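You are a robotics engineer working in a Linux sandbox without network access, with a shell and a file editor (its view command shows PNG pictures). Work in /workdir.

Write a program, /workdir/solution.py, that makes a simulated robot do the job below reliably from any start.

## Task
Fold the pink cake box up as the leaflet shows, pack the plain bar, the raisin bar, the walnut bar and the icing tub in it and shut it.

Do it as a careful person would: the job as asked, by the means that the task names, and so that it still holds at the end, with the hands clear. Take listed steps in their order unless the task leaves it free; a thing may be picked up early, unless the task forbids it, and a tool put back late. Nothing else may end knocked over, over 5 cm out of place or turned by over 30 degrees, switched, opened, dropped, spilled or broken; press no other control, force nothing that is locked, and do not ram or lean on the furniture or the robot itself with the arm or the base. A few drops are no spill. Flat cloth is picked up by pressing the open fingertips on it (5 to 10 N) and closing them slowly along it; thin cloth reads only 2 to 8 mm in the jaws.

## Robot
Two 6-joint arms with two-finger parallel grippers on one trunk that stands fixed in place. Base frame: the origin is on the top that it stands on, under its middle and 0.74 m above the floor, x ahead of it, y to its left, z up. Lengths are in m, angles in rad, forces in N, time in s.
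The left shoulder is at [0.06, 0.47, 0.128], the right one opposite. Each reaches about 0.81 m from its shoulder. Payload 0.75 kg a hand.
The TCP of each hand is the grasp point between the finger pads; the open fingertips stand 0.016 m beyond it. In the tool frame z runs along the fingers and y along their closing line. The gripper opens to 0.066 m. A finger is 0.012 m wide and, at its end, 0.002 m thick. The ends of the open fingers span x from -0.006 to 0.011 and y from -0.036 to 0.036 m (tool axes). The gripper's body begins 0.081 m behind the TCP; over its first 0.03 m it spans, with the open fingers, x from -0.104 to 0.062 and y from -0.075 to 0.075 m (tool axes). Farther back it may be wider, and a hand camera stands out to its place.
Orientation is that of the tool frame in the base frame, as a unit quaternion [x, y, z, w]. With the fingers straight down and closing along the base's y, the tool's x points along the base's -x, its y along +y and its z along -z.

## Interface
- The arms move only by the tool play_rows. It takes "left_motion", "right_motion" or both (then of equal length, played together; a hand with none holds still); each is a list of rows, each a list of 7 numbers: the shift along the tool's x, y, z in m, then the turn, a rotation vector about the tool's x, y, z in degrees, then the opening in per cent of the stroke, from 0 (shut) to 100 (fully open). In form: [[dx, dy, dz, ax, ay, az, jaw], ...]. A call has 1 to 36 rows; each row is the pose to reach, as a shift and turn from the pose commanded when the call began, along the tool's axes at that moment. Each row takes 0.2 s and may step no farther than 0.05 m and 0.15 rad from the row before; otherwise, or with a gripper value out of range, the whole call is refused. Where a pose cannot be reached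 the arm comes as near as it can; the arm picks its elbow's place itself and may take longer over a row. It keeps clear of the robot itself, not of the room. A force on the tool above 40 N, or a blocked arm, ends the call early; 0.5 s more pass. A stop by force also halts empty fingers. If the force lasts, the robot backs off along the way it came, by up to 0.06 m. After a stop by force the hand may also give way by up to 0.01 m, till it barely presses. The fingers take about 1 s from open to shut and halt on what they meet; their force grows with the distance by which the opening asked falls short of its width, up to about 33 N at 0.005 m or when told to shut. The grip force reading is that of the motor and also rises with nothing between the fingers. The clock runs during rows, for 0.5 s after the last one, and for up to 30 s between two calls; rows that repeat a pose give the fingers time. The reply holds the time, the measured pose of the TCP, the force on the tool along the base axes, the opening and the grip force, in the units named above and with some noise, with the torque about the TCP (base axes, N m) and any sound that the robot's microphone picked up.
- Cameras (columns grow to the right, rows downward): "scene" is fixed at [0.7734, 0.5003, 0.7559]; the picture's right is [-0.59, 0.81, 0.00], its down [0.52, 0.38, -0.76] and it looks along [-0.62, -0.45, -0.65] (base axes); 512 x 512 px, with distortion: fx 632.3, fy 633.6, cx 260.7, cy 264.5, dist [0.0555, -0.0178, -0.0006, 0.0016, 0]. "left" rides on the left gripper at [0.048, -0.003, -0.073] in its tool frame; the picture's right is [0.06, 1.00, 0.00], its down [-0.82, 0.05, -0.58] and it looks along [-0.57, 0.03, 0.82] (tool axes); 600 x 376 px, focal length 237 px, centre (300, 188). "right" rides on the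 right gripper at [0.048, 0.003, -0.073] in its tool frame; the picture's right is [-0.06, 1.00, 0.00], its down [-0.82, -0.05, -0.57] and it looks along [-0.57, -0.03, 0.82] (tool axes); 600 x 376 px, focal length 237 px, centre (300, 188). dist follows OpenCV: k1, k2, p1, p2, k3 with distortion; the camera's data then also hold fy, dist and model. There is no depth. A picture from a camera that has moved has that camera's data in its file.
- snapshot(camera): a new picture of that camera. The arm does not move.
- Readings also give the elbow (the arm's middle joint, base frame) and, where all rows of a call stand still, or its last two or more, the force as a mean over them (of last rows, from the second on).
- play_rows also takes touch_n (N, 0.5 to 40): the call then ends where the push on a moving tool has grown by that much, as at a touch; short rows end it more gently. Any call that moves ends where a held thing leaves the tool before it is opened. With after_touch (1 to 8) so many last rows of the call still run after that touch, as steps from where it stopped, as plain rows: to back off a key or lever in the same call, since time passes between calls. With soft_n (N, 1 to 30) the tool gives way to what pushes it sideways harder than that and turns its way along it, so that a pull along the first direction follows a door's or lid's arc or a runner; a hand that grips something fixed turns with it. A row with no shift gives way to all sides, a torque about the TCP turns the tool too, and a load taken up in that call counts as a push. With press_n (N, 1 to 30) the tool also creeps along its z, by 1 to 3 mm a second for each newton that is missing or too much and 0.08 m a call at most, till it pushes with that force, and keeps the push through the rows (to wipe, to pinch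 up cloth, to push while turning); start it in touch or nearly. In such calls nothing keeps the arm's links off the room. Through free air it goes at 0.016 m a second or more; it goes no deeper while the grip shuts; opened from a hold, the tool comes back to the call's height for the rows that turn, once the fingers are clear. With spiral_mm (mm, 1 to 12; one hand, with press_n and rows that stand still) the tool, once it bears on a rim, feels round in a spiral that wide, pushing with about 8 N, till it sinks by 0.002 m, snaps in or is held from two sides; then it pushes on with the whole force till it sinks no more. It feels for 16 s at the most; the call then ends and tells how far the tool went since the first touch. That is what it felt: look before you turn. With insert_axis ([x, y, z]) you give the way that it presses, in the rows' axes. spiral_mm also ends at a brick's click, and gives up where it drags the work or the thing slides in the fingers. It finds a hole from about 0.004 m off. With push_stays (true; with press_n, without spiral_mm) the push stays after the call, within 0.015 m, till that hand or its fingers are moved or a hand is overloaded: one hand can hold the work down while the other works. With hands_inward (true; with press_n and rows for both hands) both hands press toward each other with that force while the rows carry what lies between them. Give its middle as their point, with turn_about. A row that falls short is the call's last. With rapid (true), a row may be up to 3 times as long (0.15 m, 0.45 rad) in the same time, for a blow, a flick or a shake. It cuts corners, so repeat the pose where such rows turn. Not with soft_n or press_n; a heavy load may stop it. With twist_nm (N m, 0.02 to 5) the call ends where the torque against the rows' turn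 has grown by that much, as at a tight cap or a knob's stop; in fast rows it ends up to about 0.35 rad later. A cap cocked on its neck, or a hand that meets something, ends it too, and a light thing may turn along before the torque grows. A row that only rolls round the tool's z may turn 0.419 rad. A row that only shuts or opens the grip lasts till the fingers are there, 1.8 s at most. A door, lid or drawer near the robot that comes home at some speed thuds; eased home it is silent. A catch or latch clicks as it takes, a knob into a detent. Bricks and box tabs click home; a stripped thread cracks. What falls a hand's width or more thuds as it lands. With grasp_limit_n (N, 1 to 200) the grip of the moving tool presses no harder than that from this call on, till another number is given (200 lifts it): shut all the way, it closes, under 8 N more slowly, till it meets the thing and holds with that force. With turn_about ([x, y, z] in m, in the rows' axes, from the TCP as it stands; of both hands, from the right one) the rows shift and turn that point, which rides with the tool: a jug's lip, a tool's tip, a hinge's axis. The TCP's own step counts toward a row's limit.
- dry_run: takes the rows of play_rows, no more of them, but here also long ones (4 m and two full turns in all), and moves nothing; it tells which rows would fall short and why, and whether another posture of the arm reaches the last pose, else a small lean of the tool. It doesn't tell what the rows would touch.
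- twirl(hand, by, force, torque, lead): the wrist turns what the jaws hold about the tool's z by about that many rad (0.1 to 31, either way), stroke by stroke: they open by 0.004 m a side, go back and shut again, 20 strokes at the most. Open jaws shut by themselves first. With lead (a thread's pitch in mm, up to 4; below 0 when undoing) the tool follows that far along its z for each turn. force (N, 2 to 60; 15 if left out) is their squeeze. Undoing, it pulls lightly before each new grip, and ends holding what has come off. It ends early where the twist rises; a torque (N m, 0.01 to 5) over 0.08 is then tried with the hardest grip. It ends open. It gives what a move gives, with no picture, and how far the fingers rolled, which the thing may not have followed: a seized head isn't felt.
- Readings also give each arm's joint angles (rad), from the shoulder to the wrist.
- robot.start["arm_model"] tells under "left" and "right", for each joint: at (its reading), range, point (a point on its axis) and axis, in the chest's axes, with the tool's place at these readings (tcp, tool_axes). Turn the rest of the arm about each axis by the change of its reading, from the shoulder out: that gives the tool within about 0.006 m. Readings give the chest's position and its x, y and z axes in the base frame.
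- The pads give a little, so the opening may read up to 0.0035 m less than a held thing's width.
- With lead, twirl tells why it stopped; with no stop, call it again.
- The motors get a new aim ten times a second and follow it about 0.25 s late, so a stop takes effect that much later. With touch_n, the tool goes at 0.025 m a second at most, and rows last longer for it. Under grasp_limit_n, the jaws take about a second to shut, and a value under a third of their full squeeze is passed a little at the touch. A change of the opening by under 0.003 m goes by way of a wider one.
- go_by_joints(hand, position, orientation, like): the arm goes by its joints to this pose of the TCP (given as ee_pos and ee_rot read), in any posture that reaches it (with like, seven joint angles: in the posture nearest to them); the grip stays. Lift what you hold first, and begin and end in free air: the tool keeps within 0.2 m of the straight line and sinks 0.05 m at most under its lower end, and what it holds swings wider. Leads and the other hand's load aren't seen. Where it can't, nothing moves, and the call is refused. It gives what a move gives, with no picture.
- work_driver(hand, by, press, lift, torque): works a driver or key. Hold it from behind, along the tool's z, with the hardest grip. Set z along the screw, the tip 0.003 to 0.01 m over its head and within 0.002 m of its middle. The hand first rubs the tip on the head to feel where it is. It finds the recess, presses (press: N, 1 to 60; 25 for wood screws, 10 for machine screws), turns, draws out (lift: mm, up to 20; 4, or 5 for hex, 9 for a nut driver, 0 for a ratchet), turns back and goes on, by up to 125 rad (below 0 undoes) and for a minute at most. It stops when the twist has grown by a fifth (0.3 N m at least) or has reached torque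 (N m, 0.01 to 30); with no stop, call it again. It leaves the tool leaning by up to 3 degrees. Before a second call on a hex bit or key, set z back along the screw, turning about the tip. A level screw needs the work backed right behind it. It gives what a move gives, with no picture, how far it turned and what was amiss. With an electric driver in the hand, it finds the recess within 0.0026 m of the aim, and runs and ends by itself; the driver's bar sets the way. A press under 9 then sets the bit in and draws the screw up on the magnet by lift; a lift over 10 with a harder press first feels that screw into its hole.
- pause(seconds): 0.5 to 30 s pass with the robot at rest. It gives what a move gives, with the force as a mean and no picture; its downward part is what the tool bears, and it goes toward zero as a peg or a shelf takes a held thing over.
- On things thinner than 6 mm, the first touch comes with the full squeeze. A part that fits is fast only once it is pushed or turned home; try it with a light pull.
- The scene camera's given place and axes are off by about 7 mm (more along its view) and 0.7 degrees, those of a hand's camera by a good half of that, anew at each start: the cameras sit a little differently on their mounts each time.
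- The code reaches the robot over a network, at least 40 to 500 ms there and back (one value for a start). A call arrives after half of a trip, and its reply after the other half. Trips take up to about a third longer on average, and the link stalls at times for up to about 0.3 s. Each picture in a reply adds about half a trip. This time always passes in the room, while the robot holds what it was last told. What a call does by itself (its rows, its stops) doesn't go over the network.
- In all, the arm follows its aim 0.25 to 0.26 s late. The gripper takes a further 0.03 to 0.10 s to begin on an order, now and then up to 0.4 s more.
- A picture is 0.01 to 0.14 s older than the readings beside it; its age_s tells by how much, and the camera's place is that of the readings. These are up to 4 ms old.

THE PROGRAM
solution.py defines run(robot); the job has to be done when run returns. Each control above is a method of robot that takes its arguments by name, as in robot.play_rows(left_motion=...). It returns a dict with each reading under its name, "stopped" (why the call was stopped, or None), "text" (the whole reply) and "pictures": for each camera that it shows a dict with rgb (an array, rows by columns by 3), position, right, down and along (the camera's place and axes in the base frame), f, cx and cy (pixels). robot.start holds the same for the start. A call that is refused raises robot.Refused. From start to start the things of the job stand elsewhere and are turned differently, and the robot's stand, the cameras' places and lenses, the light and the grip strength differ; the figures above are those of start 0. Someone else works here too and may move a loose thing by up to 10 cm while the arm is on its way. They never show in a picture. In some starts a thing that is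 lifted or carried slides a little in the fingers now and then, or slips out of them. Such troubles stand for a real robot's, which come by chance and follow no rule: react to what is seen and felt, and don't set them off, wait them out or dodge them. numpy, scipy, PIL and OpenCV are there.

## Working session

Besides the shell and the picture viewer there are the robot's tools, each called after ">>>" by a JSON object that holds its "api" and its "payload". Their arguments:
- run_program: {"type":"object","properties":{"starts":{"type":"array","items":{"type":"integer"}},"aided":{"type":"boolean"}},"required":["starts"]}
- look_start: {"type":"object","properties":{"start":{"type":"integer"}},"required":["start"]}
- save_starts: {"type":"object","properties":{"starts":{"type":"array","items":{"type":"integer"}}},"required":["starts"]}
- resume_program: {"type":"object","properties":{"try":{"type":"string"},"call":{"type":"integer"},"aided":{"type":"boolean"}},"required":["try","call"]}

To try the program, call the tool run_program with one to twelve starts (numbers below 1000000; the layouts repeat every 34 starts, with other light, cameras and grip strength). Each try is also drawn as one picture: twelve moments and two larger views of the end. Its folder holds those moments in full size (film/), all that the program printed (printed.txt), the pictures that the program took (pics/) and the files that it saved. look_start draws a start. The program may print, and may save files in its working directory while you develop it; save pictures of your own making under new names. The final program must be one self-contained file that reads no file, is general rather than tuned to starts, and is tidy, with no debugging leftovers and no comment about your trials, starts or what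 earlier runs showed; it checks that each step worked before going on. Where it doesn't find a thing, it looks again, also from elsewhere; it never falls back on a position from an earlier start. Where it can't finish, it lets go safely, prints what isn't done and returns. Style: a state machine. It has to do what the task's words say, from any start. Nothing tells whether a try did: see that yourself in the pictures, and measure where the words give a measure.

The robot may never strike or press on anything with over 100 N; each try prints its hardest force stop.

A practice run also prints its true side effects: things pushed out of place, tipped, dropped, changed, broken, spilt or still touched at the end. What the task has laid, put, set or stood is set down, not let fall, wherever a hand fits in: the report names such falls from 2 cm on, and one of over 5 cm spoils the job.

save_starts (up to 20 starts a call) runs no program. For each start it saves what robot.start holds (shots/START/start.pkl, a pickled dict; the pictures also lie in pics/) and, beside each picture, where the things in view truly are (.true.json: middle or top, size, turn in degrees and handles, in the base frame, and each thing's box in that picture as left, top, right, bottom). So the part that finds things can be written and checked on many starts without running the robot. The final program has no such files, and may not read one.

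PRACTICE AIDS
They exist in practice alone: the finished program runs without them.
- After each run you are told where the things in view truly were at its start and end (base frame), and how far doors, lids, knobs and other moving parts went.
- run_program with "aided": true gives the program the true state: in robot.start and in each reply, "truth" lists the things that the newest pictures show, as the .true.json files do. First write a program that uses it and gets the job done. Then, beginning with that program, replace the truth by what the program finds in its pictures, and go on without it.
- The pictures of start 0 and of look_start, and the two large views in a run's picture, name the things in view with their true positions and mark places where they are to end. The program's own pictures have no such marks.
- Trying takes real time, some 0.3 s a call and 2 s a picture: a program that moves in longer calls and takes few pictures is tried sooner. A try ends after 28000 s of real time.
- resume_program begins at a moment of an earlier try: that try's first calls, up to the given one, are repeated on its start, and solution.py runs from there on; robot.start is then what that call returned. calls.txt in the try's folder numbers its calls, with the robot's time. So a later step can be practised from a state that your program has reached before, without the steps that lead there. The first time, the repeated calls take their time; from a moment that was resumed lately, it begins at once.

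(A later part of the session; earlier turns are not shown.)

```bash
cd /workdir; cat src/p7_machine.py dev/lib.py
```

```text
# ---------------------------------------------------------------- the state machine

LIFTING_PLACE = vec(-52, -100, 25)  # x from the table's edge, y, yaw: the lid is clear of the robot's pole
REGRIPPING_PLACE = vec(-52, -100, 37)
WORKING_PLACE = vec(-30, -95, 0)
PACKING_PLACE = vec(235, -2, 0)  # x from the robot
SIDE_NAMES = {LEFT: "left", RIGHT: "right"}


class Job(Steps):
    """Each state looks at what was last seen, and either makes one more attempt or names the next state."""

    def __init__(self, robot):
        super().__init__(robot)
        self.attempts = Counter()
        self.clicks = Counter()
        self.state = "start"
        self.states = {"start": self.state_start, "back wall": self.state_back_wall, "front wall": self.state_front_wall,
                       "ears": self.state_ears, "side walls": self.state_side_walls, "wings": self.state_wings,
                       "packing": self.state_packing, "shutting": self.state_shutting}

    def run(self):
        while self.state != "done":
            self.state = self.states[self.state]() or self.state

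    def attempt(self, task, step, *arguments, limit=4):
        """Make one attempt at a task, then get the hands clear and look at what came of it."""
        if self.attempts[task] >= limit:
            raise Failed(f"could not {task}")
        self.attempts[task] += 1
        try:
            step(*arguments)
        except (Setback, self.rig.robot.Refused) as trouble:
            print(f"Trying to {task}: {trouble}")
            self.retreat()
        self.observe()
        self.note(task, None)

    def short(self, hinge, angle, task):
        """Whether a crease is short of an angle; each repeated attempt lets a little more pass."""
        return self.box.angles[hinge] < angle - 2 * max(self.attempts[task] - 1, 0)

    def astray(self, goal, slack):
        """Whether the box lies off a place by more than a slack at the ends of its side flaps."""
        x, y, yaw = np.abs(self.box.place - goal)
        return x + 205 * sin(yaw) > slack or y > 12

    def rolled(self, side):
        angles = self.box.angles
        return angles["outer", side] > 80 and angles["top", side] + angles["inner", side] > 160

    def line_up(self, place, slack):
        """Bring the box to a place at the table's edge; tells whether it was there already."""
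        goal, task = place + vec(self.edge, 0, 0), f"line the box up for the {self.state}"
        if not self.astray(goal, slack + 1.5 * self.attempts[task]):
            return True
        finished = [side for side in SIDES if self.rolled(side)]
        self.attempt(task, *((self.slide_tray, finished[0]) if finished else (self.drag,)), goal, limit=8)
        return False

    def at_packing_place(self):
        if not self.astray(PACKING_PLACE, 24):
            return True
        self.attempt("slide the tray to the things", self.slide_tray, LEFT, PACKING_PLACE, limit=8)
        return False

    def state_start(self):
        self.find()
        self.survey()
        return "back wall"

    def state_back_wall(self):
        task = "fold the back wall"
        if not self.short("back", 80, task):
            return "front wall"
        if self.line_up(LIFTING_PLACE, 12) if self.box.angles["back"] < 20 else self.line_up(REGRIPPING_PLACE, 20):
            self.attempt(task, self.back_wall, 1.5 * self.attempts[task], limit=5)

    def state_front_wall(self):
        task = "fold the front wall"
        if not self.short("front", 84, task):
            return "ears"
        if self.line_up(WORKING_PLACE, 8):
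            self.attempt(task, self.front_wall, 155 if self.box.angles["front"] > 65 else 151)

    def state_ears(self):
        for side in SIDES:
            task = f"fold the {SIDE_NAMES[side]} ears"
            walls = [wall for wall in ("front", "back") if self.short((wall + " ear", side), 80, task)]
            if walls:
                if self.line_up(WORKING_PLACE, 25):
                    self.attempt(task, self.ears, side, walls, 154 + 2 * self.attempts[task])
                return None
        return "side walls"

    def state_side_walls(self):
        for side in SIDES:
            name, clicks = SIDE_NAMES[side], self.rig.clicks
            if self.rolled(side):
                if self.clicks[side] >= 2 or self.attempts[f"latch the {name} wall"] >= 3:
                    continue
                self.attempt(f"latch the {name} wall", self.latch, side)
            else:
                self.clicks[side] = 0
                leaning = [wall for wall in ("front", "back") if self.short(wall, 80, "stand the walls up")]
                if leaning and not self.rolled(-side):
                    self.attempt("stand the walls up", self.ears, -side, leaning, 130)
                elif self.box.angles["outer", side] > 25 or self.line_up(WORKING_PLACE, 9):
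                    self.attempt(f"roll the {name} wall", self.side_wall, side, limit=5)
            self.clicks[side] += self.rig.clicks - clicks
            return None
        return "wings"

    def state_wings(self):
        if not all(map(self.rolled, SIDES)):
            return "side walls"
        for side in SIDES:
            task = f"fold the {SIDE_NAMES[side]} wing"
            if self.short(("wing", side), 86, task):
                if self.at_packing_place():
                    self.attempt(task, self.wing, side, 4 * (self.box.angles["wing", side] > 70))
                return None
        return "packing"

    def packed(self, name):
        if name not in self.things:
            return False
        x, y, _ = self.box.own(self.things[name][0])
        return abs(x) < 50 and abs(y) < 60

    def state_packing(self):
        if not all(map(self.rolled, SIDES)):
            return "side walls"
        for name in SLOTS:
            if not self.packed(name):
                if self.at_packing_place():
                    self.attempt(f"pack the {name}", self.pack, name)
                return None
        return "shutting"

    def state_shutting(self):
        angles = self.box.angles
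        if angles["lid"] > 84 and angles["tuck"] > 75:
            return "done"
        if self.at_packing_place():
            if angles["tuck"] < 30 or angles["lid"] < 5:
                self.attempt("crease the tuck", self.crease)
            else:
                self.attempt("shut the lid", self.shut)


def run(robot):
    Job(robot).run()
"""development: loads src/p*.py into one namespace"""
import glob,pickle,json,sys,os,time
for _f in sorted(glob.glob('/workdir/src/p[0-9]*.py')): exec(compile(open(_f).read(),_f,'exec'))
np.set_printoptions(precision=1,suppress=True,linewidth=170)
def overlay(view,box,name=None,col=(255,255,0)):
    im=cv2.resize(np.ascontiguousarray(view.rgb[...,::-1]),None,fx=2,fy=2,interpolation=cv2.INTER_CUBIC)
    for P in box.outlines().values():
        for a,b in zip(P,np.roll(P,-1,0)):
            Q=a+(b-a)*np.linspace(0,1,12)[:,None]; Q=Q[(Q-view.place)@view.axes[:,2]>15]
            if len(Q)>1: cv2.polylines(im,[np.round((view.project(Q)*2+.5)*8).astype(np.int32)],False,col,1,cv2.LINE_AA,3)
    if name: cv2.imwrite(name,im)
    return im
TN={'front wall':'front','back wall':'back','lid':'lid','tuck flap':'tuck'}
for _n,_s in(('left',-1),('right',1)):
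    for _a,_b in(('front ear','front ear'),('back ear','back ear'),('lid wing','wing'),('outer wall','outer'),('wall top','top'),('inner wall','inner')): TN[f'{_n} {_a}']=(_b,_s)
def sn(k): return k if isinstance(k,str) else {'front ear':'fe','back ear':'be','outer':'out','inner':'in'}.get(k[0],k[0])+'+-'[k[1]<0]
class Spy:
    """counts calls, keeps truth, saves the job's state for resuming"""
    def __init__(s,robot,resume=None):
        s.r=robot; s.start=robot.start; s.Refused=robot.Refused; s.n=0; s.T={}; s.states={}; s.log=[]; s.resume=resume; s.job=None; s.keep(robot.start)
    only=None
    def keep(s,r):
        for t in r.get('truth') or []: s.T[t['name'].replace('pink cake box ','')]=dict(t,n=s.n)
    def __getattr__(s,name):
        def call(**kw):
            s.n+=1; r=getattr(s.r,name)(**kw); s.keep(r)
            if r.get('stopped'): print(f'  STOP[{s.n}]',r['stopped'][:110])
            for k in r:
                if 'out of reach' in k: print(f'  SHORT[{s.n}]',k[:5],str(r[k])[:120])
                if 'sound' in k or 'heard' in k: print(f'  SOUND[{s.n}]',k,r[k])
            if name=='snapshot':
                c=kw['camera']; cv2.imwrite(f'{s.n:03d}_{c}.png',r['pictures'][c]['rgb'][...,::-1])
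            s.log.append((s.n,name,{k:v for k,v in r.items() if k not in('pictures','truth','text')},{c:{k:v for k,v in p.items() if k!='rgb'} for c,p in r.get('pictures',{}).items()},s.truebox() if s.T else None,{a.side:a.errors.copy() for a in s.job.arms.values()} if s.job else None,{k:dict(t) for k,t in s.T.items()} if name=='snapshot' else None,(s.job.box.place.copy(),dict(s.job.box.angles),s.job.state,s.job.edge) if s.job and s.job.box and name=='snapshot' else None))
            return r
        return call
    def attach(s,job):
        s.job=job
        if s.resume:
            st=pickle.load(open(f'/workdir/runs/{s.resume[0]}/state{s.resume[1]}.pkl','rb')); s.n=s.resume[1]
            s.T={**st['T'],**{k:dict(v,n=s.n) for k,v in s.T.items()}}
            for side,d in st['arms'].items(): job.arms[side].__dict__.update(d)
            for k,v in st['job'].items(): setattr(job,k,v)
            job.box=Box(*st['box'][0],st['box'][1]); job.rig.scene_pose=st['scene']
        return job
    def mark(s,tag='',quiet=False):
        j=s.job
        pickle.dump(dict(T=s.T,arms={k:dict(a.__dict__) for k,a in j.arms.items()},box=(j.box.place,j.box.angles),scene=j.rig.scene_pose,
            job={k:v for k,v in j.__dict__.items() if k not in('rig','arms','box','sightings','pics','marks','states','talk') and not callable(v)}),open(f'state{s.n}.pkl','wb'))
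        pickle.dump(s.log,open('log.pkl','wb')); quiet or print(f'MARK {s.n} {tag}')
    def truebox(s):
        b=s.T['pink cake box']; return vec(b['centre'][0]*1000,b['centre'][1]*1000,wrap(b['yaw']-90,180)),{TN[k]:t['now'] for k,t in s.T.items() if k in TN},b['tilt'],b['centre'][2]*1000
    def tr(s,tag='',every=False):
        p,A,tilt,z=s.truebox()
        print(f'[{s.n}] {tag} box{p}'+(f' tilt{tilt} z{z:.0f}' if tilt or z>1.5 else ''),' '.join(f"{sn(TN[k])}={t['now']:.0f}" for k,t in s.T.items() if k in TN and (t['n']==s.n or every and t['n']>=s.n-5) and abs(t['now'])>1.5 and (not s.only or sn(TN[k]).rstrip('+-') in s.only)))
    def st(s,arm,tag=''):
        b=s.job.box; p=b.axes.T@(arm.pose()[0]-b.at(0,0,0)); print(f'[{s.n}] {tag} {arm.name[0]} tip{p} F{b.axes.T@arm.force} w{arm.width:.0f}')
    def sync(s):
        p,A,_,_=s.truebox(); s.job.box=Box(*p,A); return s.job.box
class DevJob(Job):
    """aided: truth replaces what is seen"""
    def note(s,tag,*more):
        d=s.rig.robot
        if more and more[0] is None:
            print('==',tag,s.attempts[tag],f"t={s.rig.reply['clock']:.0f}",end=' '); d.tr('',True)
            if 'pack' in tag: items(d)
            d.mark('',True)
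            if s.rig.reply['clock']>s.budget or d.truebox()[3]<-30: raise Failed('dev budget or box fell')
            return
        more=[m for m in more if not isinstance(m,dict)]
        if more: print(tag,*more); return
        if s.pics: s.rig.look()
        if s.pics or s.talk: d.tr('  '+tag)
        for a in s.arms.values():
            if s.talk and a.pose()[0][2]<170 and np.abs(a.q-s.seen.get(a.side,0)).max()>.006: d.st(a,'   ')
            s.seen[a.side]=a.q
        if s.marks: d.mark('',True)
    pics=marks=talk=False; budget=1650; seen={}
    def survey(s):
        Job.survey(s); gauge(s.rig.robot,s); s.observe(); s.rig.robot.mark('surveyed')
    def observe(s):
        s.watch(); s.rig.robot.sync(); s.truth_things()
    def truth_things(s):
        d=s.rig.robot; s.things={n:item(d,n) for n in SLOTS if n in d.T}
    def glance(s): s.rig.look(); s.box.place=s.rig.robot.truebox()[0]
    def seek(s,name): Job.seek(s,name); s.truth_things()
    def spot(s,name): Job.spot(s,name); s.truth_things()
def gauge(d,j):
    off=j.box.place-d.truebox()[0]; print('gauge',off)
    for a in j.arms.values(): a.errors[6:8]-=off[:2]
    j.edge-=off[0]; d.sync()
def begin(robot,resume=None):
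    d=Spy(robot,resume); j=d.attach(DevJob(d)); return d,j,j.rig,j.arms[LEFT],j.arms[RIGHT]
def item(d,name):
    t=d.T[name]; return vec(t['centre'][0]*1000,t['centre'][1]*1000,t['foot_top_z'][0]*1000),(-90 if 'tub' in name else wrap(t['yaw']+90,180)-90)
def items(d):
    b=Box(*d.truebox()[0])
    print('items',' | '.join(f"{n[:3]}{b.axes.T@(1000*vec(*d.T[n]['centre'])-b.at(0,0,0))} y{wrap(d.T[n]['yaw']-90-b.place[2],180):.0f} t{d.T[n]['tilt']}" for n in SLOTS if n in d.T and d.T[n]['n']>=d.n-5))
def whole(robot,resume=None,cls=None,**opts):
    """runs the machine; prints go to out.txt, only a digest to the reply"""
    import traceback,contextlib
    with open('out.txt','w',buffering=1) as f, contextlib.redirect_stdout(f):
        d=Spy(robot,resume); j=d.attach((cls or DevJob)(d)); j.__dict__.update(opts); t0=time.time()
        try:
            if resume: j.observe()
            j.run(); end='DONE'
        except Exception as e: end='FAILED '+repr(e); traceback.print_exc(file=f)
        d.mark('end')
    print(end,j.state,{k:v for k,v in j.attempts.items() if v>1},f'real {time.time()-t0:.0f}s')
```

```bash
cd /workdir; ls runs | tail -20; grep -E '^==|Trying|STOP|SOUND|items' runs/045_start6/out.txt | cut -c1-260
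```

```text
044_start2
044_start20
044_start23
044_start26
044_start3
044_start31
044_start5
044_start8
045_start1
045_start11
045_start13
045_start16
045_start19
045_start22
045_start25
045_start28
045_start33
045_start4
045_start6
045_start9
== line the box up for the back wall 1 t=135 [63]  box[299. -99.  25.] 
== fold the back wall 1 t=228 [102]  box[304. -93.  24.] be+=-24 back=81 be-=-17 lid=-40
== line the box up for the front wall 1 t=269 [124]  box[332. -88.   2.] be+=-23 back=81 be-=-17 lid=-43
== line the box up for the front wall 2 t=302 [141]  box[323. -91.   1.] be+=-22 back=80 be-=-17 lid=-43
== fold the front wall 1 t=368 [171]  box[322. -93.   0.] fe+=-20 front=91 be+=-22 fe-=-20 back=80 be-=-17 lid=-43
== fold the right ears 1 t=445 [215]  box[325. -93.  -1.] fe+=-20 front=89 fe-=88 back=82 be-=84 wing-=2 lid=-43
== fold the left ears 1 t=519 [257]  box[328. -93.  -1.] fe+=88 front=90 be+=83 fe-=88 back=82 be-=84 wing-=2 lid=-42
== line the box up for the side walls 1 t=556 [278]  box[319. -94.   0.] fe+=88 front=90 be+=83 fe-=88 back=81 be-=84 wing-=2 lid=-42
== roll the right wall 1 t=618 [314]  box[320. -95.   1.] fe+=88 front=90 be+=83 fe-=88 back=83 out-=51 top-=36 in-=68 be-=84 wing-=2 lid=-42
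== roll the right wall 2 t=674 [346]  box[321. -96.   1.] fe+=88 front=90 be+=83 fe-=88 back=83 out-=51 top-=36 in-=70 be-=84 wing-=2 lid=-42
== roll the right wall 3 t=727 [375]  box[322. -97.   1.] fe+=88 front=90 be+=83 fe-=88 back=83 out-=51 top-=36 in-=71 be-=84 wing-=2 lid=-42
== roll the right wall 4 t=783 [407]  box[322. -97.   1.] fe+=88 front=90 be+=83 fe-=88 back=82 out-=51 top-=36 in-=72 be-=84 wing-=2 lid=-42
== roll the right wall 5 t=836 [435]  box[323. -99.   1.] fe+=88 front=90 be+=83 fe-=88 back=83 out-=51 top-=36 in-=72 be-=84 wing-=2 lid=-42
```

```bash
cd /workdir; cat runs/045_start19/out.txt | cut -c1-260 | head -40; cat dev/h.py; cat dev/dry.py; cat dev/t_dry.py; cat dev/t.py
```

```text
survey [1.2 1.1 1.2 1.  1.5 1.1 0.5 1.4 0.9 0.6 0.6 0.8 1.  1.8 1.3 0.8] [ 0.4  1.3 -1.   0.9  1.3  1.  -0.8  0.4] 298.5
gauge [-4.4 -2.  -0. ]
MARK 41 surveyed
  SHORT[46] left  row 5 (row 5: the arm would meet the robot's body; short by 0.016 m and 0.0 rad)
  SHORT[47] left  row 1 (row 1: the arm would meet the robot's body; short by 0.017 m and 0.0 rad)
  SHORT[48] left  row 1 (row 1: the arm would meet the robot's body; short by 0.017 m and 0.0 rad)
  SHORT[49] left  row 1 (row 1: the arm would meet the robot's body; short by 0.016 m and 0.0 rad)
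Trying to line the box up for the back wall: the left hand does not get to its place
== line the box up for the back wall 1 t=121 [58]  box[ 138. -132.   15.] 
  SHORT[64] left  row 4 (row 4: the arm would meet the robot's body; short by 0.003 m and 0.0 rad)
  SHORT[65] left  row 1 (row 1: the arm would meet the robot's body; short by 0.018 m and 0.0 rad)
  SHORT[66] left  row 1 (row 1: the arm would meet the robot's body; short by 0.016 m and 0.0 rad)
  SHORT[67] left  row 1 (row 1: the arm would meet the robot's body; short by 0.018 m and 0.0 rad)
Trying to line the box up for the back wall: the left hand does not get to its place
== line the box up for the back wall 2 t=155 [76]  box[ 138. -130.   15.] 
  SHORT[81] left  row 5 (row 5: the arm would meet the robot's body; short by 0.015 m and 0.0 rad)
  SHORT[82] left  row 1 (row 1: the arm would meet the robot's body; short by 0.015 m and 0.0 rad)
  SHORT[83] left  row 1 (row 1: the arm would meet the robot's body; short by 0.015 m and 0.0 rad)
  SHORT[84] left  row 1 (row 1: the arm would meet the robot's body; short by 0.015 m and 0.0 rad)
Trying to line the box up for the back wall: the left hand does not get to its place
== line the box up for the back wall 3 t=188 [93]  box[ 138. -130.   15.] 
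  SHORT[100] left  row 5 (row 5: the arm would meet the robot's body; short by 0.016 m and 0.0 rad)
  SHORT[101] left  row 1 (row 1: the arm would meet the robot's body; short by 0.014 m and 0.0 rad)
  SHORT[102] left  row 1 (row 1: the arm would meet the robot's body; short by 0.015 m and 0.0 rad)
  SHORT[103] left  row 1 (row 1: the arm would meet the robot's body; short by 0.015 m and 0.0 rad)
Trying to line the box up for the back wall: the left hand does not get to its place
== line the box up for the back wall 4 t=223 [112]  box[ 138. -129.   15.] 
  SHORT[119] left  row 5 (row 5: the arm would meet the robot's body; short by 0.017 m and 0.0 rad)
  SHORT[120] left  row 1 (row 1: the arm would meet the robot's body; short by 0.018 m and 0.0 rad)
  SHORT[121] left  row 1 (row 1: the arm would meet the robot's body; short by 0.017 m and 0.0 rad)
  SHORT[122] left  row 1 (row 1: the arm would meet the robot's body; short by 0.017 m and 0.0 rad)
Trying to line the box up for the back wall: the left hand does not get to its place
== line the box up for the back wall 5 t=258 [131]  box[ 138. -128.   15.] 
  SHORT[136] left  row 5 (row 5: the arm would meet the robot's body; short by 0.019 m and 0.0 rad)
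  SHORT[137] left  row 1 (row 1: the arm would meet the robot's body; short by 0.017 m and 0.0 rad)
  SHORT[138] left  row 1 (row 1: the arm would meet the robot's body; short by 0.019 m and 0.0 rad)
  SHORT[139] left  row 1 (row 1: the arm would meet the robot's body; short by 0.018 m and 0.0 rad)
Trying to line the box up for the back wall: the left hand does not get to its place
== line the box up for the back wall 6 t=290 [148]  box[ 139. -127.   15.] 
  SHORT[153] left  row 5 (row 5: the arm would meet the robot's body; short by 0.017 m and 0.0 rad)
import sys; sys.path.insert(0,'/workdir/dev')
from lib import *
L=pickle.load(open(f'/workdir/runs/{sys.argv[1]}/log.pkl','rb')); a,b=int(sys.argv[2]),int(sys.argv[3]); side=int(sys.argv[4]); keys=sys.argv[5:]
for n,name,r,cams,tb,err,_,_ in L:
    if a<=n<=b and tb and name!="snapshot":
        arm=Arm(side,r); arm.errors=err[side]; B=Box(*tb[0])
        print(n,name[:5],f"t{r['clock']:.0f}",'tip',B.own(arm.pose()[0]),'F',B.axes.T@arm.force,f'w{arm.width:.0f}',tb[0],' '.join(f'{sn(k)}={v:.0f}' for k,v in tb[1].items() if sn(k) in keys))
"""kinematic dry runs with clearances"""
from lib import *
from scipy.spatial import cKDTree,ConvexHull
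import model
def cloud(arm,q,jaw):
    ax,pl,tip,H=chain(arm.side,q); G={n:P@H.T+tip for n,P in model.gsurf(round(jaw/3)*3).items()}
    u=unit(pl[3]-pl[2]); F=np.column_stack([u,ax[4],np.cross(u,ax[4])]); G['fore']=FORE@F.T+pl[2]
    return G
FORE=model.surf(model.boxp((0,315),(-28,28),(-22,22)),12)
FLAT={n:model.surf(np.vstack([P-UP+s*.9*UP for s in(1,-1)]),3) for n,P in Box(0,0,0).outlines().items()}
def pancloud(box):
    return {sn(n):FLAT[n]@a.T+t for n,(a,t) in box.frames().items()}
class DryRig(Rig):
    held=2
    def __init__(s,job,edge=365):
        st={}
        for n in('left','right'): st.update({n+'_joint angles':[.2,-.45,0,1.75,0,1.7,0],n+'_force':[0,0,0],n+'_width':.066})
        s.arms={k:Arm(k,st) for k in SIDES}; s.job=job; s.edge=edge; s.scene_pose=None; s.reply={'stopped':None}; s.worst={}; s.calls=0; s.panels=True; s.quiet=False
    def note(s,k,v):
        if v<s.worst.get(k,(1e9,))[0]: s.worst[k]=(v,s.calls)
    def play(s,rows,free=True,**o):
        s.calls+=1; n=max(map(len,rows.values()))
        pc={k:cKDTree(v) for k,v in pancloud(s.job.box).items()} if s.panels else {}
        low={sn(k):P[:,2].max()<3 for k,P in s.job.box.outlines().items()}
        for k in range(n):
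            for a,own in rows.items():
                q,jaw=own[min(k,len(own)-1)]; t0,H0=forward(a.side,a.q); t1,H1=forward(a.side,q)
                s.note('step',50-np.linalg.norm(t1-t0)); s.note('dq',60-np.degrees(abs(q-a.q).max()))
                a.q=a.aim=a.told=q; a.jaw=jaw; a.width=jaw or s.held
                m=np.minimum(q-JOINT_RANGE[:,0],JOINT_RANGE[:,1]-q); s.note(f'{a.name[0]}.q{m.argmin()}',np.degrees(m.min())); s.note(a.name[0]+'.sing',abs(np.degrees(q[4])))
            if k%2 and k<n-1: continue
            C={a:cloud(a,a.q,a.jaw) for a in s.arms.values()}; A,B=C.values(); t=cKDTree(np.vstack(list(B.values())))
            for nm,P in A.items(): s.note('hands.'+nm,t.query(P,distance_upper_bound=60)[0].min())
            for a in rows:
                for nm,P in C[a].items():
                    tag=a.name[0]+'.'+nm
                    if nm[0]!='f' or nm=='fore' : s.note(tag+'/table',np.where(P[:,0]>s.edge,np.hypot(P[:,0]-s.edge,np.maximum(P[:,2],0)),P[:,2]).min())
                    s.note(tag+'/pole',(np.hypot(P[:,0],P[:,1])-np.where(P[:,2]<100,50,20)).min())
                    if nm!='fore':
                        sh=vec(60,470*a.side,128); u=rz(-a.side*a.q[0])@ry(a.q[1])@UP; t_=np.clip((P-sh)@u,0,300)
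                        s.note(a.name[0]+'.SELF',min(np.linalg.norm(P-sh-t_[:,None]*u,axis=1).min(),np.hypot(np.hypot(P[:,0]-60,P[:,1]-sh[1]),np.maximum(P[:,2]-128,0)).min())-110)
                    s.note(tag+'/items',np.hypot(np.maximum(150-P[:,1],0),np.maximum(P[:,2]-np.where(P[:,1]>185,31,10),0)).min())
                    if nm[0]!='f' or nm=='fore' or free:
                        for pn,t in pc.items():
                            if (P.min(0)>t.maxes+20).any() or (P.max(0)<t.mins-20).any(): continue
                            if nm[0]=='f' and nm!='fore' and low[pn]: continue
                            s.note(tag+'/'+pn,t.query(P,distance_upper_bound=20)[0].min())
    def settle(s,*a,**k): pass
    def press(s,rows,force): return s.play(rows,False)
    def swing(s,arm,goal,jaw=None): s.play({arm:arm.sweep(goal,jaw)})
    def pin(s,arm,force): pass
    def pause(s,t): pass
    def look(s,arm=None): return None
    def report(s,tag,lim=12):
        print(tag,' '.join(f'{k}={v[0]:.0f}@{v[1]}' for k,v in s.worst.items() if v[0]<(lim if not k.startswith(('hands','step')) else 25 if k[0]=='h' else 3))); s.worst={}
    def draw(s,name,views=((0,25),(-90,10),(0,90)),sc=1.0):
        b=s.job.box; o=b.at(0,0,0); G=[{n:(P@chain(a.side,a.q)[3].T+chain(a.side,a.q)[2]-o)@b.axes for n,P in model.grip(a.jaw).items()} for a in s.arms.values()]
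        A={n:(P-o)@b.axes for n,P in b.outlines().items()}
        im=np.hstack([model.draw(A,G,v,sc=sc,size=400,mid=(-20,0,70)) for v in views])
        if name: cv2.imwrite(f'/workdir/v/{name}.png',im)
        return im
class DrySpy:
    def __init__(s,j): s.j=j; s.n=0
    def tr(s,*a): pass
    def st(s,*a): pass
    def sync(s): pass
    def mark(s,tag=''): s.j.rig.report(tag)
class DryJob(Job):
    qs=False
    def glance(s): pass
    def seek(s,n): Job.seek(s,n); s.note('seek')
    def note(s,tag,A=None,*more):
        if isinstance(A,dict): s.box=s.box.bent(A)
        s.rig.report(tag+' '+' '.join(a.name[0]+str(np.degrees(a.q[3:]).round().astype(int).tolist()) for a in s.arms.values() if s.qs and a.pose()[0][2]<200))
        if tag in s.show: s.ims.append(s.rig.draw(None))
def dry(edge=352,angles=None,place=WORKING_PLACE,show=()):
    j=DryJob.__new__(DryJob); j.rig=DryRig(j,edge); j.arms=j.rig.arms; j.things={}; j.holder=None; j.box=Box(*(place+(edge,0,0)),angles); j.edge=edge; j.show=show; j.ims=[]
    return j
def save(j): cv2.imwrite('/workdir/v/a.png',np.vstack(j.ims))
from dry import *
for edge in (305,352):
    print('EDGE',edge)
    for sl in (-24,-38):
        j=dry(edge,None,LIFTING_PLACE); j.slant=sl; print('slant',sl)
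        def do(f,*a): f(*a); j.note(f.__name__.upper())
        do(j.back_wall,0); do(j.back_wall,2)
    do(j.drag,WORKING_PLACE+(edge,0,0)); do(j.front_wall,151)
    j.box=j.box.bent({(w+' ear',k):88 for w in('back','front') for k in SIDES})
    for s in SIDES: do(j.side_wall,s); do(j.latch,s)
from dry import *
for edge in (305,352):
 for pl in ((-52,-100,36),(-48,-90,42)):
  for A in ({'back':60,'lid':-10},{'back':72,'lid':-25},{'back':78,'lid':-42}):
    j=dry(edge,A,vec(*pl)); print(edge,pl,A); j.back_wall(0); j.note('end')
```

```bash
cd /workdir; sed -n '/line the box up for the side walls 1/,/roll the right wall 2/p' runs/045_start6/out.txt | cut -c1-220; python dev/h.py 045_start6 279 312 -1 out- top- in- back be- fe- front | cut -c1-200
```

```text
== line the box up for the side walls 1 t=556 [278]  box[319. -94.   0.] fe+=88 front=90 be+=83 fe-=88 back=81 be-=84 wing-=2 lid=-42
[299]   level box[319. -94.   0.] fe+=88 front=90 be+=83 fe-=90 back=81 out-=90 top-=70 in-=23 be-=96
[299]     r tip[  0.5 -79.7  48.9] F[-1.9 -2.9  1.9] w49
[299]     l tip[-8.4 25.  -0.3] F[-1.2  2.6 23.6] w0
[304]   pinched box[319. -95.   1.] fe+=88 front=90 be+=83 fe-=90 back=83 out-=90 top-=65 in-=115 be-=90
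[304]     r tip[  0.2 -93.5  14.3] F[2.6 1.1 2.9] w5
[306]   pulled down box[320. -95.   1.] fe+=88 front=90 be+=83 fe-=90 back=83 out-=90 top-=64 in-=116 be-=90
[306]     r tip[  0.7 -92.7  15. ] F[ 2.   1.9 25.5] w6
[307]   open box[320. -95.   1.] fe+=88 front=90 be+=83 fe-=90 back=83 out-=88 top-=50 in-=98 be-=89
[307]     r tip[  7.2 -84.6  26.9] F[-0.7  0.6 -2.3] w30
== roll the right wall 1 t=618 [314]  box[320. -95.   1.] fe+=88 front=90 be+=83 fe-=88 back=83 out-=51 top-=36 in-=68 be-=84 wing-=2 lid=-42
[329]   propped box[320. -95.   1.] fe+=88 front=90 be+=83 fe-=89 back=82 out-=82 top-=35 in-=67 be-=88
[329]     r tip[  0.9 -77.2  62.2] F[-0.6 -1.9 -1.2] w66
[329]     l tip[-11.3  27.6  -0.4] F[-1.5  1.7 23.2] w0
[331]   level box[320. -95.   1.] fe+=88 front=90 be+=83 fe-=89 back=82 out-=80 top-=36 in-=69 be-=88
[331]     r tip[  1.6 -81.   49.2] F[-2.3 -2.   0.8] w49
[336]   pinched box[320. -95.   1.] fe+=88 front=90 be+=83 fe-=90 back=83 out-=90 top-=62 in-=118 be-=90
[336]     r tip[  1.9 -92.4  13.3] F[4.1 3.3 3.1] w6
[338]   pulled down box[320. -95.   1.] fe+=88 front=90 be+=83 fe-=90 back=83 out-=90 top-=62 in-=118 be-=90
[338]     r tip[  2.  -92.6  12.9] F[ 4.4  2.8 22.7] w6
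[339]   open box[320. -95.   1.] fe+=88 front=90 be+=83 fe-=90 back=83 out-=88 top-=49 in-=99 be-=89
[339]     r tip[  5.1 -84.9  26.4] F[-0.5  0.5 -2.2] w30
== roll the right wall 2 t=674 [346]  box[321. -96.   1.] fe+=88 front=90 be+=83 fe-=88 back=83 out-=51 top-=36 in-=70 be-=84 wing-=2 lid=-42
279 play_ t560 tip [ -25.7 -331.5  292.6] F [-0.3  0.3 -1.1] w66 [319. -94.   0.] front=90 fe-=88 back=81 out-=-0 top-=1 in-=-0 be-=84
280 play_ t562 tip [ -26.  -331.6  293.1] F [ 0.5  1.6 -1.2] w66 [319. -94.   0.] front=90 fe-=88 back=81 out-=-0 top-=1 in-=-0 be-=84
281 play_ t563 tip [ -26.2 -331.6  293.7] F [ 0.9  1.1 -0.1] w66 [319. -94.   0.] front=90 fe-=88 back=81 out-=-0 top-=1 in-=-0 be-=84
282 play_ t564 tip [ -26.2 -331.6  293.7] F [ 1.   0.7 -0.6] w66 [319. -94.   0.] front=90 fe-=88 back=81 out-=-0 top-=1 in-=-0 be-=84
283 play_ t565 tip [ -26.2 -331.6  293.7] F [ 0.6  0.6 -0.7] w66 [319. -94.   0.] front=90 fe-=88 back=81 out-=-0 top-=1 in-=-0 be-=84
284 play_ t568 tip [ -25.9 -331.6  294.3] F [ 0.3  1.2 -0.1] w66 [319. -94.   0.] front=90 fe-=88 back=81 out-=-0 top-=1 in-=-0 be-=84
285 play_ t571 tip [  48.1 -232.8   69.1] F [1.  0.  1.7] w0 [319. -94.   0.] front=90 fe-=88 back=81 out-=-0 top-=1 in-=-0 be-=84
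286 play_ t573 tip [  54.  -232.6  -20.3] F [ 0.2 -0.6  2.1] w0 [319. -94.   0.] front=90 fe-=88 back=81 out-=0 top-=1 in-=-0 be-=84
287 play_ t574 tip [  48.7 -231.1  -22.5] F [ 2.8 -1.2 -1. ] w0 [319. -94.   0.] front=90 fe-=88 back=81 out-=0 top-=1 in-=-0 be-=84
288 play_ t575 tip [  51.2 -232.1  -19.7] F [-0.9  0.  -3.2] w0 [319. -94.   0.] front=90 fe-=88 back=81 out-=0 top-=0 in-=-0 be-=84
289 play_ t579 tip [  27.3 -174.6   75.5] F [ 3.3 -0.8 -1.3] w0 [319. -94.   0.] front=90 fe-=88 back=81 out-=29 top-=22 in-=12 be-=84
290 play_ t581 tip [  18.6 -160.2   89. ] F [ 3.  -0.7 -1.4] w0 [319. -94.   0.] front=90 fe-=88 back=81 out-=42 top-=19 in-=9 be-=84
291 play_ t582 tip [  10.3 -143.5   93.3] F [ 4.   0.3 -1.7] w8 [319. -94.   0.] front=90 fe-=88 back=81 out-=56 top-=17 in-=8 be-=84
292 play_ t583 tip [   3.5 -131.3   92.6] F [ 4.1  0.7 -0.2] w26 [319. -94.   0.] front=90 fe-=88 back=81 out-=67 top-=16 in-=7 be-=85
293 play_ t584 tip [  -0.  -120.5   88.8] F [-1.6 -1.8 -0.5] w43 [319. -94.   0.] front=90 fe-=89 back=80 out-=78 top-=16 in-=7 be-=87
294 play_ t585 tip [   0.2 -112.9   76.4] F [-2.2 -3.4  0.8] w60 [319. -94.   0.] front=90 fe-=90 back=80 out-=89 top-=14 in-=6 be-=89
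295 play_ t586 tip [  -0.  -103.9   73.7] F [-2.  -3.8  0.5] w60 [319. -94.   0.] front=90 fe-=90 back=80 out-=90 top-=22 in-=11 be-=91
296 play_ t587 tip [  0.2 -95.5  68.1] F [-3.2 -3.9  0.1] w60 [319. -94.   0.] front=90 fe-=90 back=80 out-=90 top-=37 in-=14 be-=92
297 play_ t588 tip [  0.9 -89.7  62.4] F [-2.7 -2.5  0.3] w58 [319. -94.   0.] front=90 fe-=90 back=80 out-=90 top-=50 in-=14 be-=93
298 play_ t590 tip [  0.4 -80.6  54.9] F [-1.2 -3.7  1. ] w49 [319. -94.   0.] front=90 fe-=90 back=81 out-=90 top-=68 in-=14 be-=96
299 play_ t590 tip [  0.5 -79.7  48.9] F [-1.9 -2.9  1.9] w49 [319. -94.   0.] front=90 fe-=90 back=81 out-=90 top-=70 in-=23 be-=96
300 play_ t592 tip [  0.  -78.5  42.1] F [-2.4 -2.8  1.2] w47 [319. -94.   0.] front=90 fe-=90 back=81 out-=90 top-=66 in-=42 be-=95
301 play_ t593 tip [ -2.  -77.8  32.8] F [-2.9 -1.2  0.3] w42 [319. -95.   0.] front=90 fe-=90 back=82 out-=89 top-=66 in-=60 be-=91
302 play_ t594 tip [ -1.3 -81.2  24.1] F [-1.5 -2.8  1.2] w36 [319. -95.   0.] front=90 fe-=90 back=82 out-=88 top-=66 in-=76 be-=89
303 play_ t595 tip [ -1.1 -84.3  16.5] F [-1.8 -2.3  1.5] w26 [319. -95.   0.] front=90 fe-=90 back=82 out-=89 top-=63 in-=94 be-=89
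304 play_ t597 tip [ -1.4 -92.5  14.3] F [2.6 1.1 2.9] w5 [319. -95.   1.] front=90 fe-=90 back=83 out-=90 top-=65 in-=115 be-=90
305 play_ t598 tip [ -1.4 -92.5  14.1] F [2.1 0.7 2.3] w5 [319. -95.   1.] front=90 fe-=90 back=83 out-=90 top-=65 in-=115 be-=90
306 play_ t601 tip [ -1.9 -91.6  15. ] F [ 2.   1.9 25.5] w6 [320. -95.   1.] front=90 fe-=90 back=83 out-=90 top-=64 in-=116 be-=90
307 play_ t603 tip [  4.8 -83.7  26.9] F [-0.7  0.6 -2.3] w30 [320. -95.   1.] front=90 fe-=90 back=83 out-=88 top-=50 in-=98 be-=89
308 play_ t606 tip [   2.7 -133.9  138.3] F [ 2.2  1.9 -0.4] w30 [320. -95.   1.] front=90 fe-=90 back=83 out-=51 top-=36 in-=68 be-=84
309 play_ t610 tip [   2.3 -134.2  138.5] F [ 1.2  2.1 -0.8] w30 [320. -95.   1.] front=90 fe-=88 back=83 out-=51 top-=36 in-=68 be-=84
310 play_ t614 tip [  27.1 -175.6  188. ] F [-3.   0.2 -1.2] w66 [320. -95.   1.] front=90 fe-=88 back=83 out-=51 top-=36 in-=68 be-=84
```

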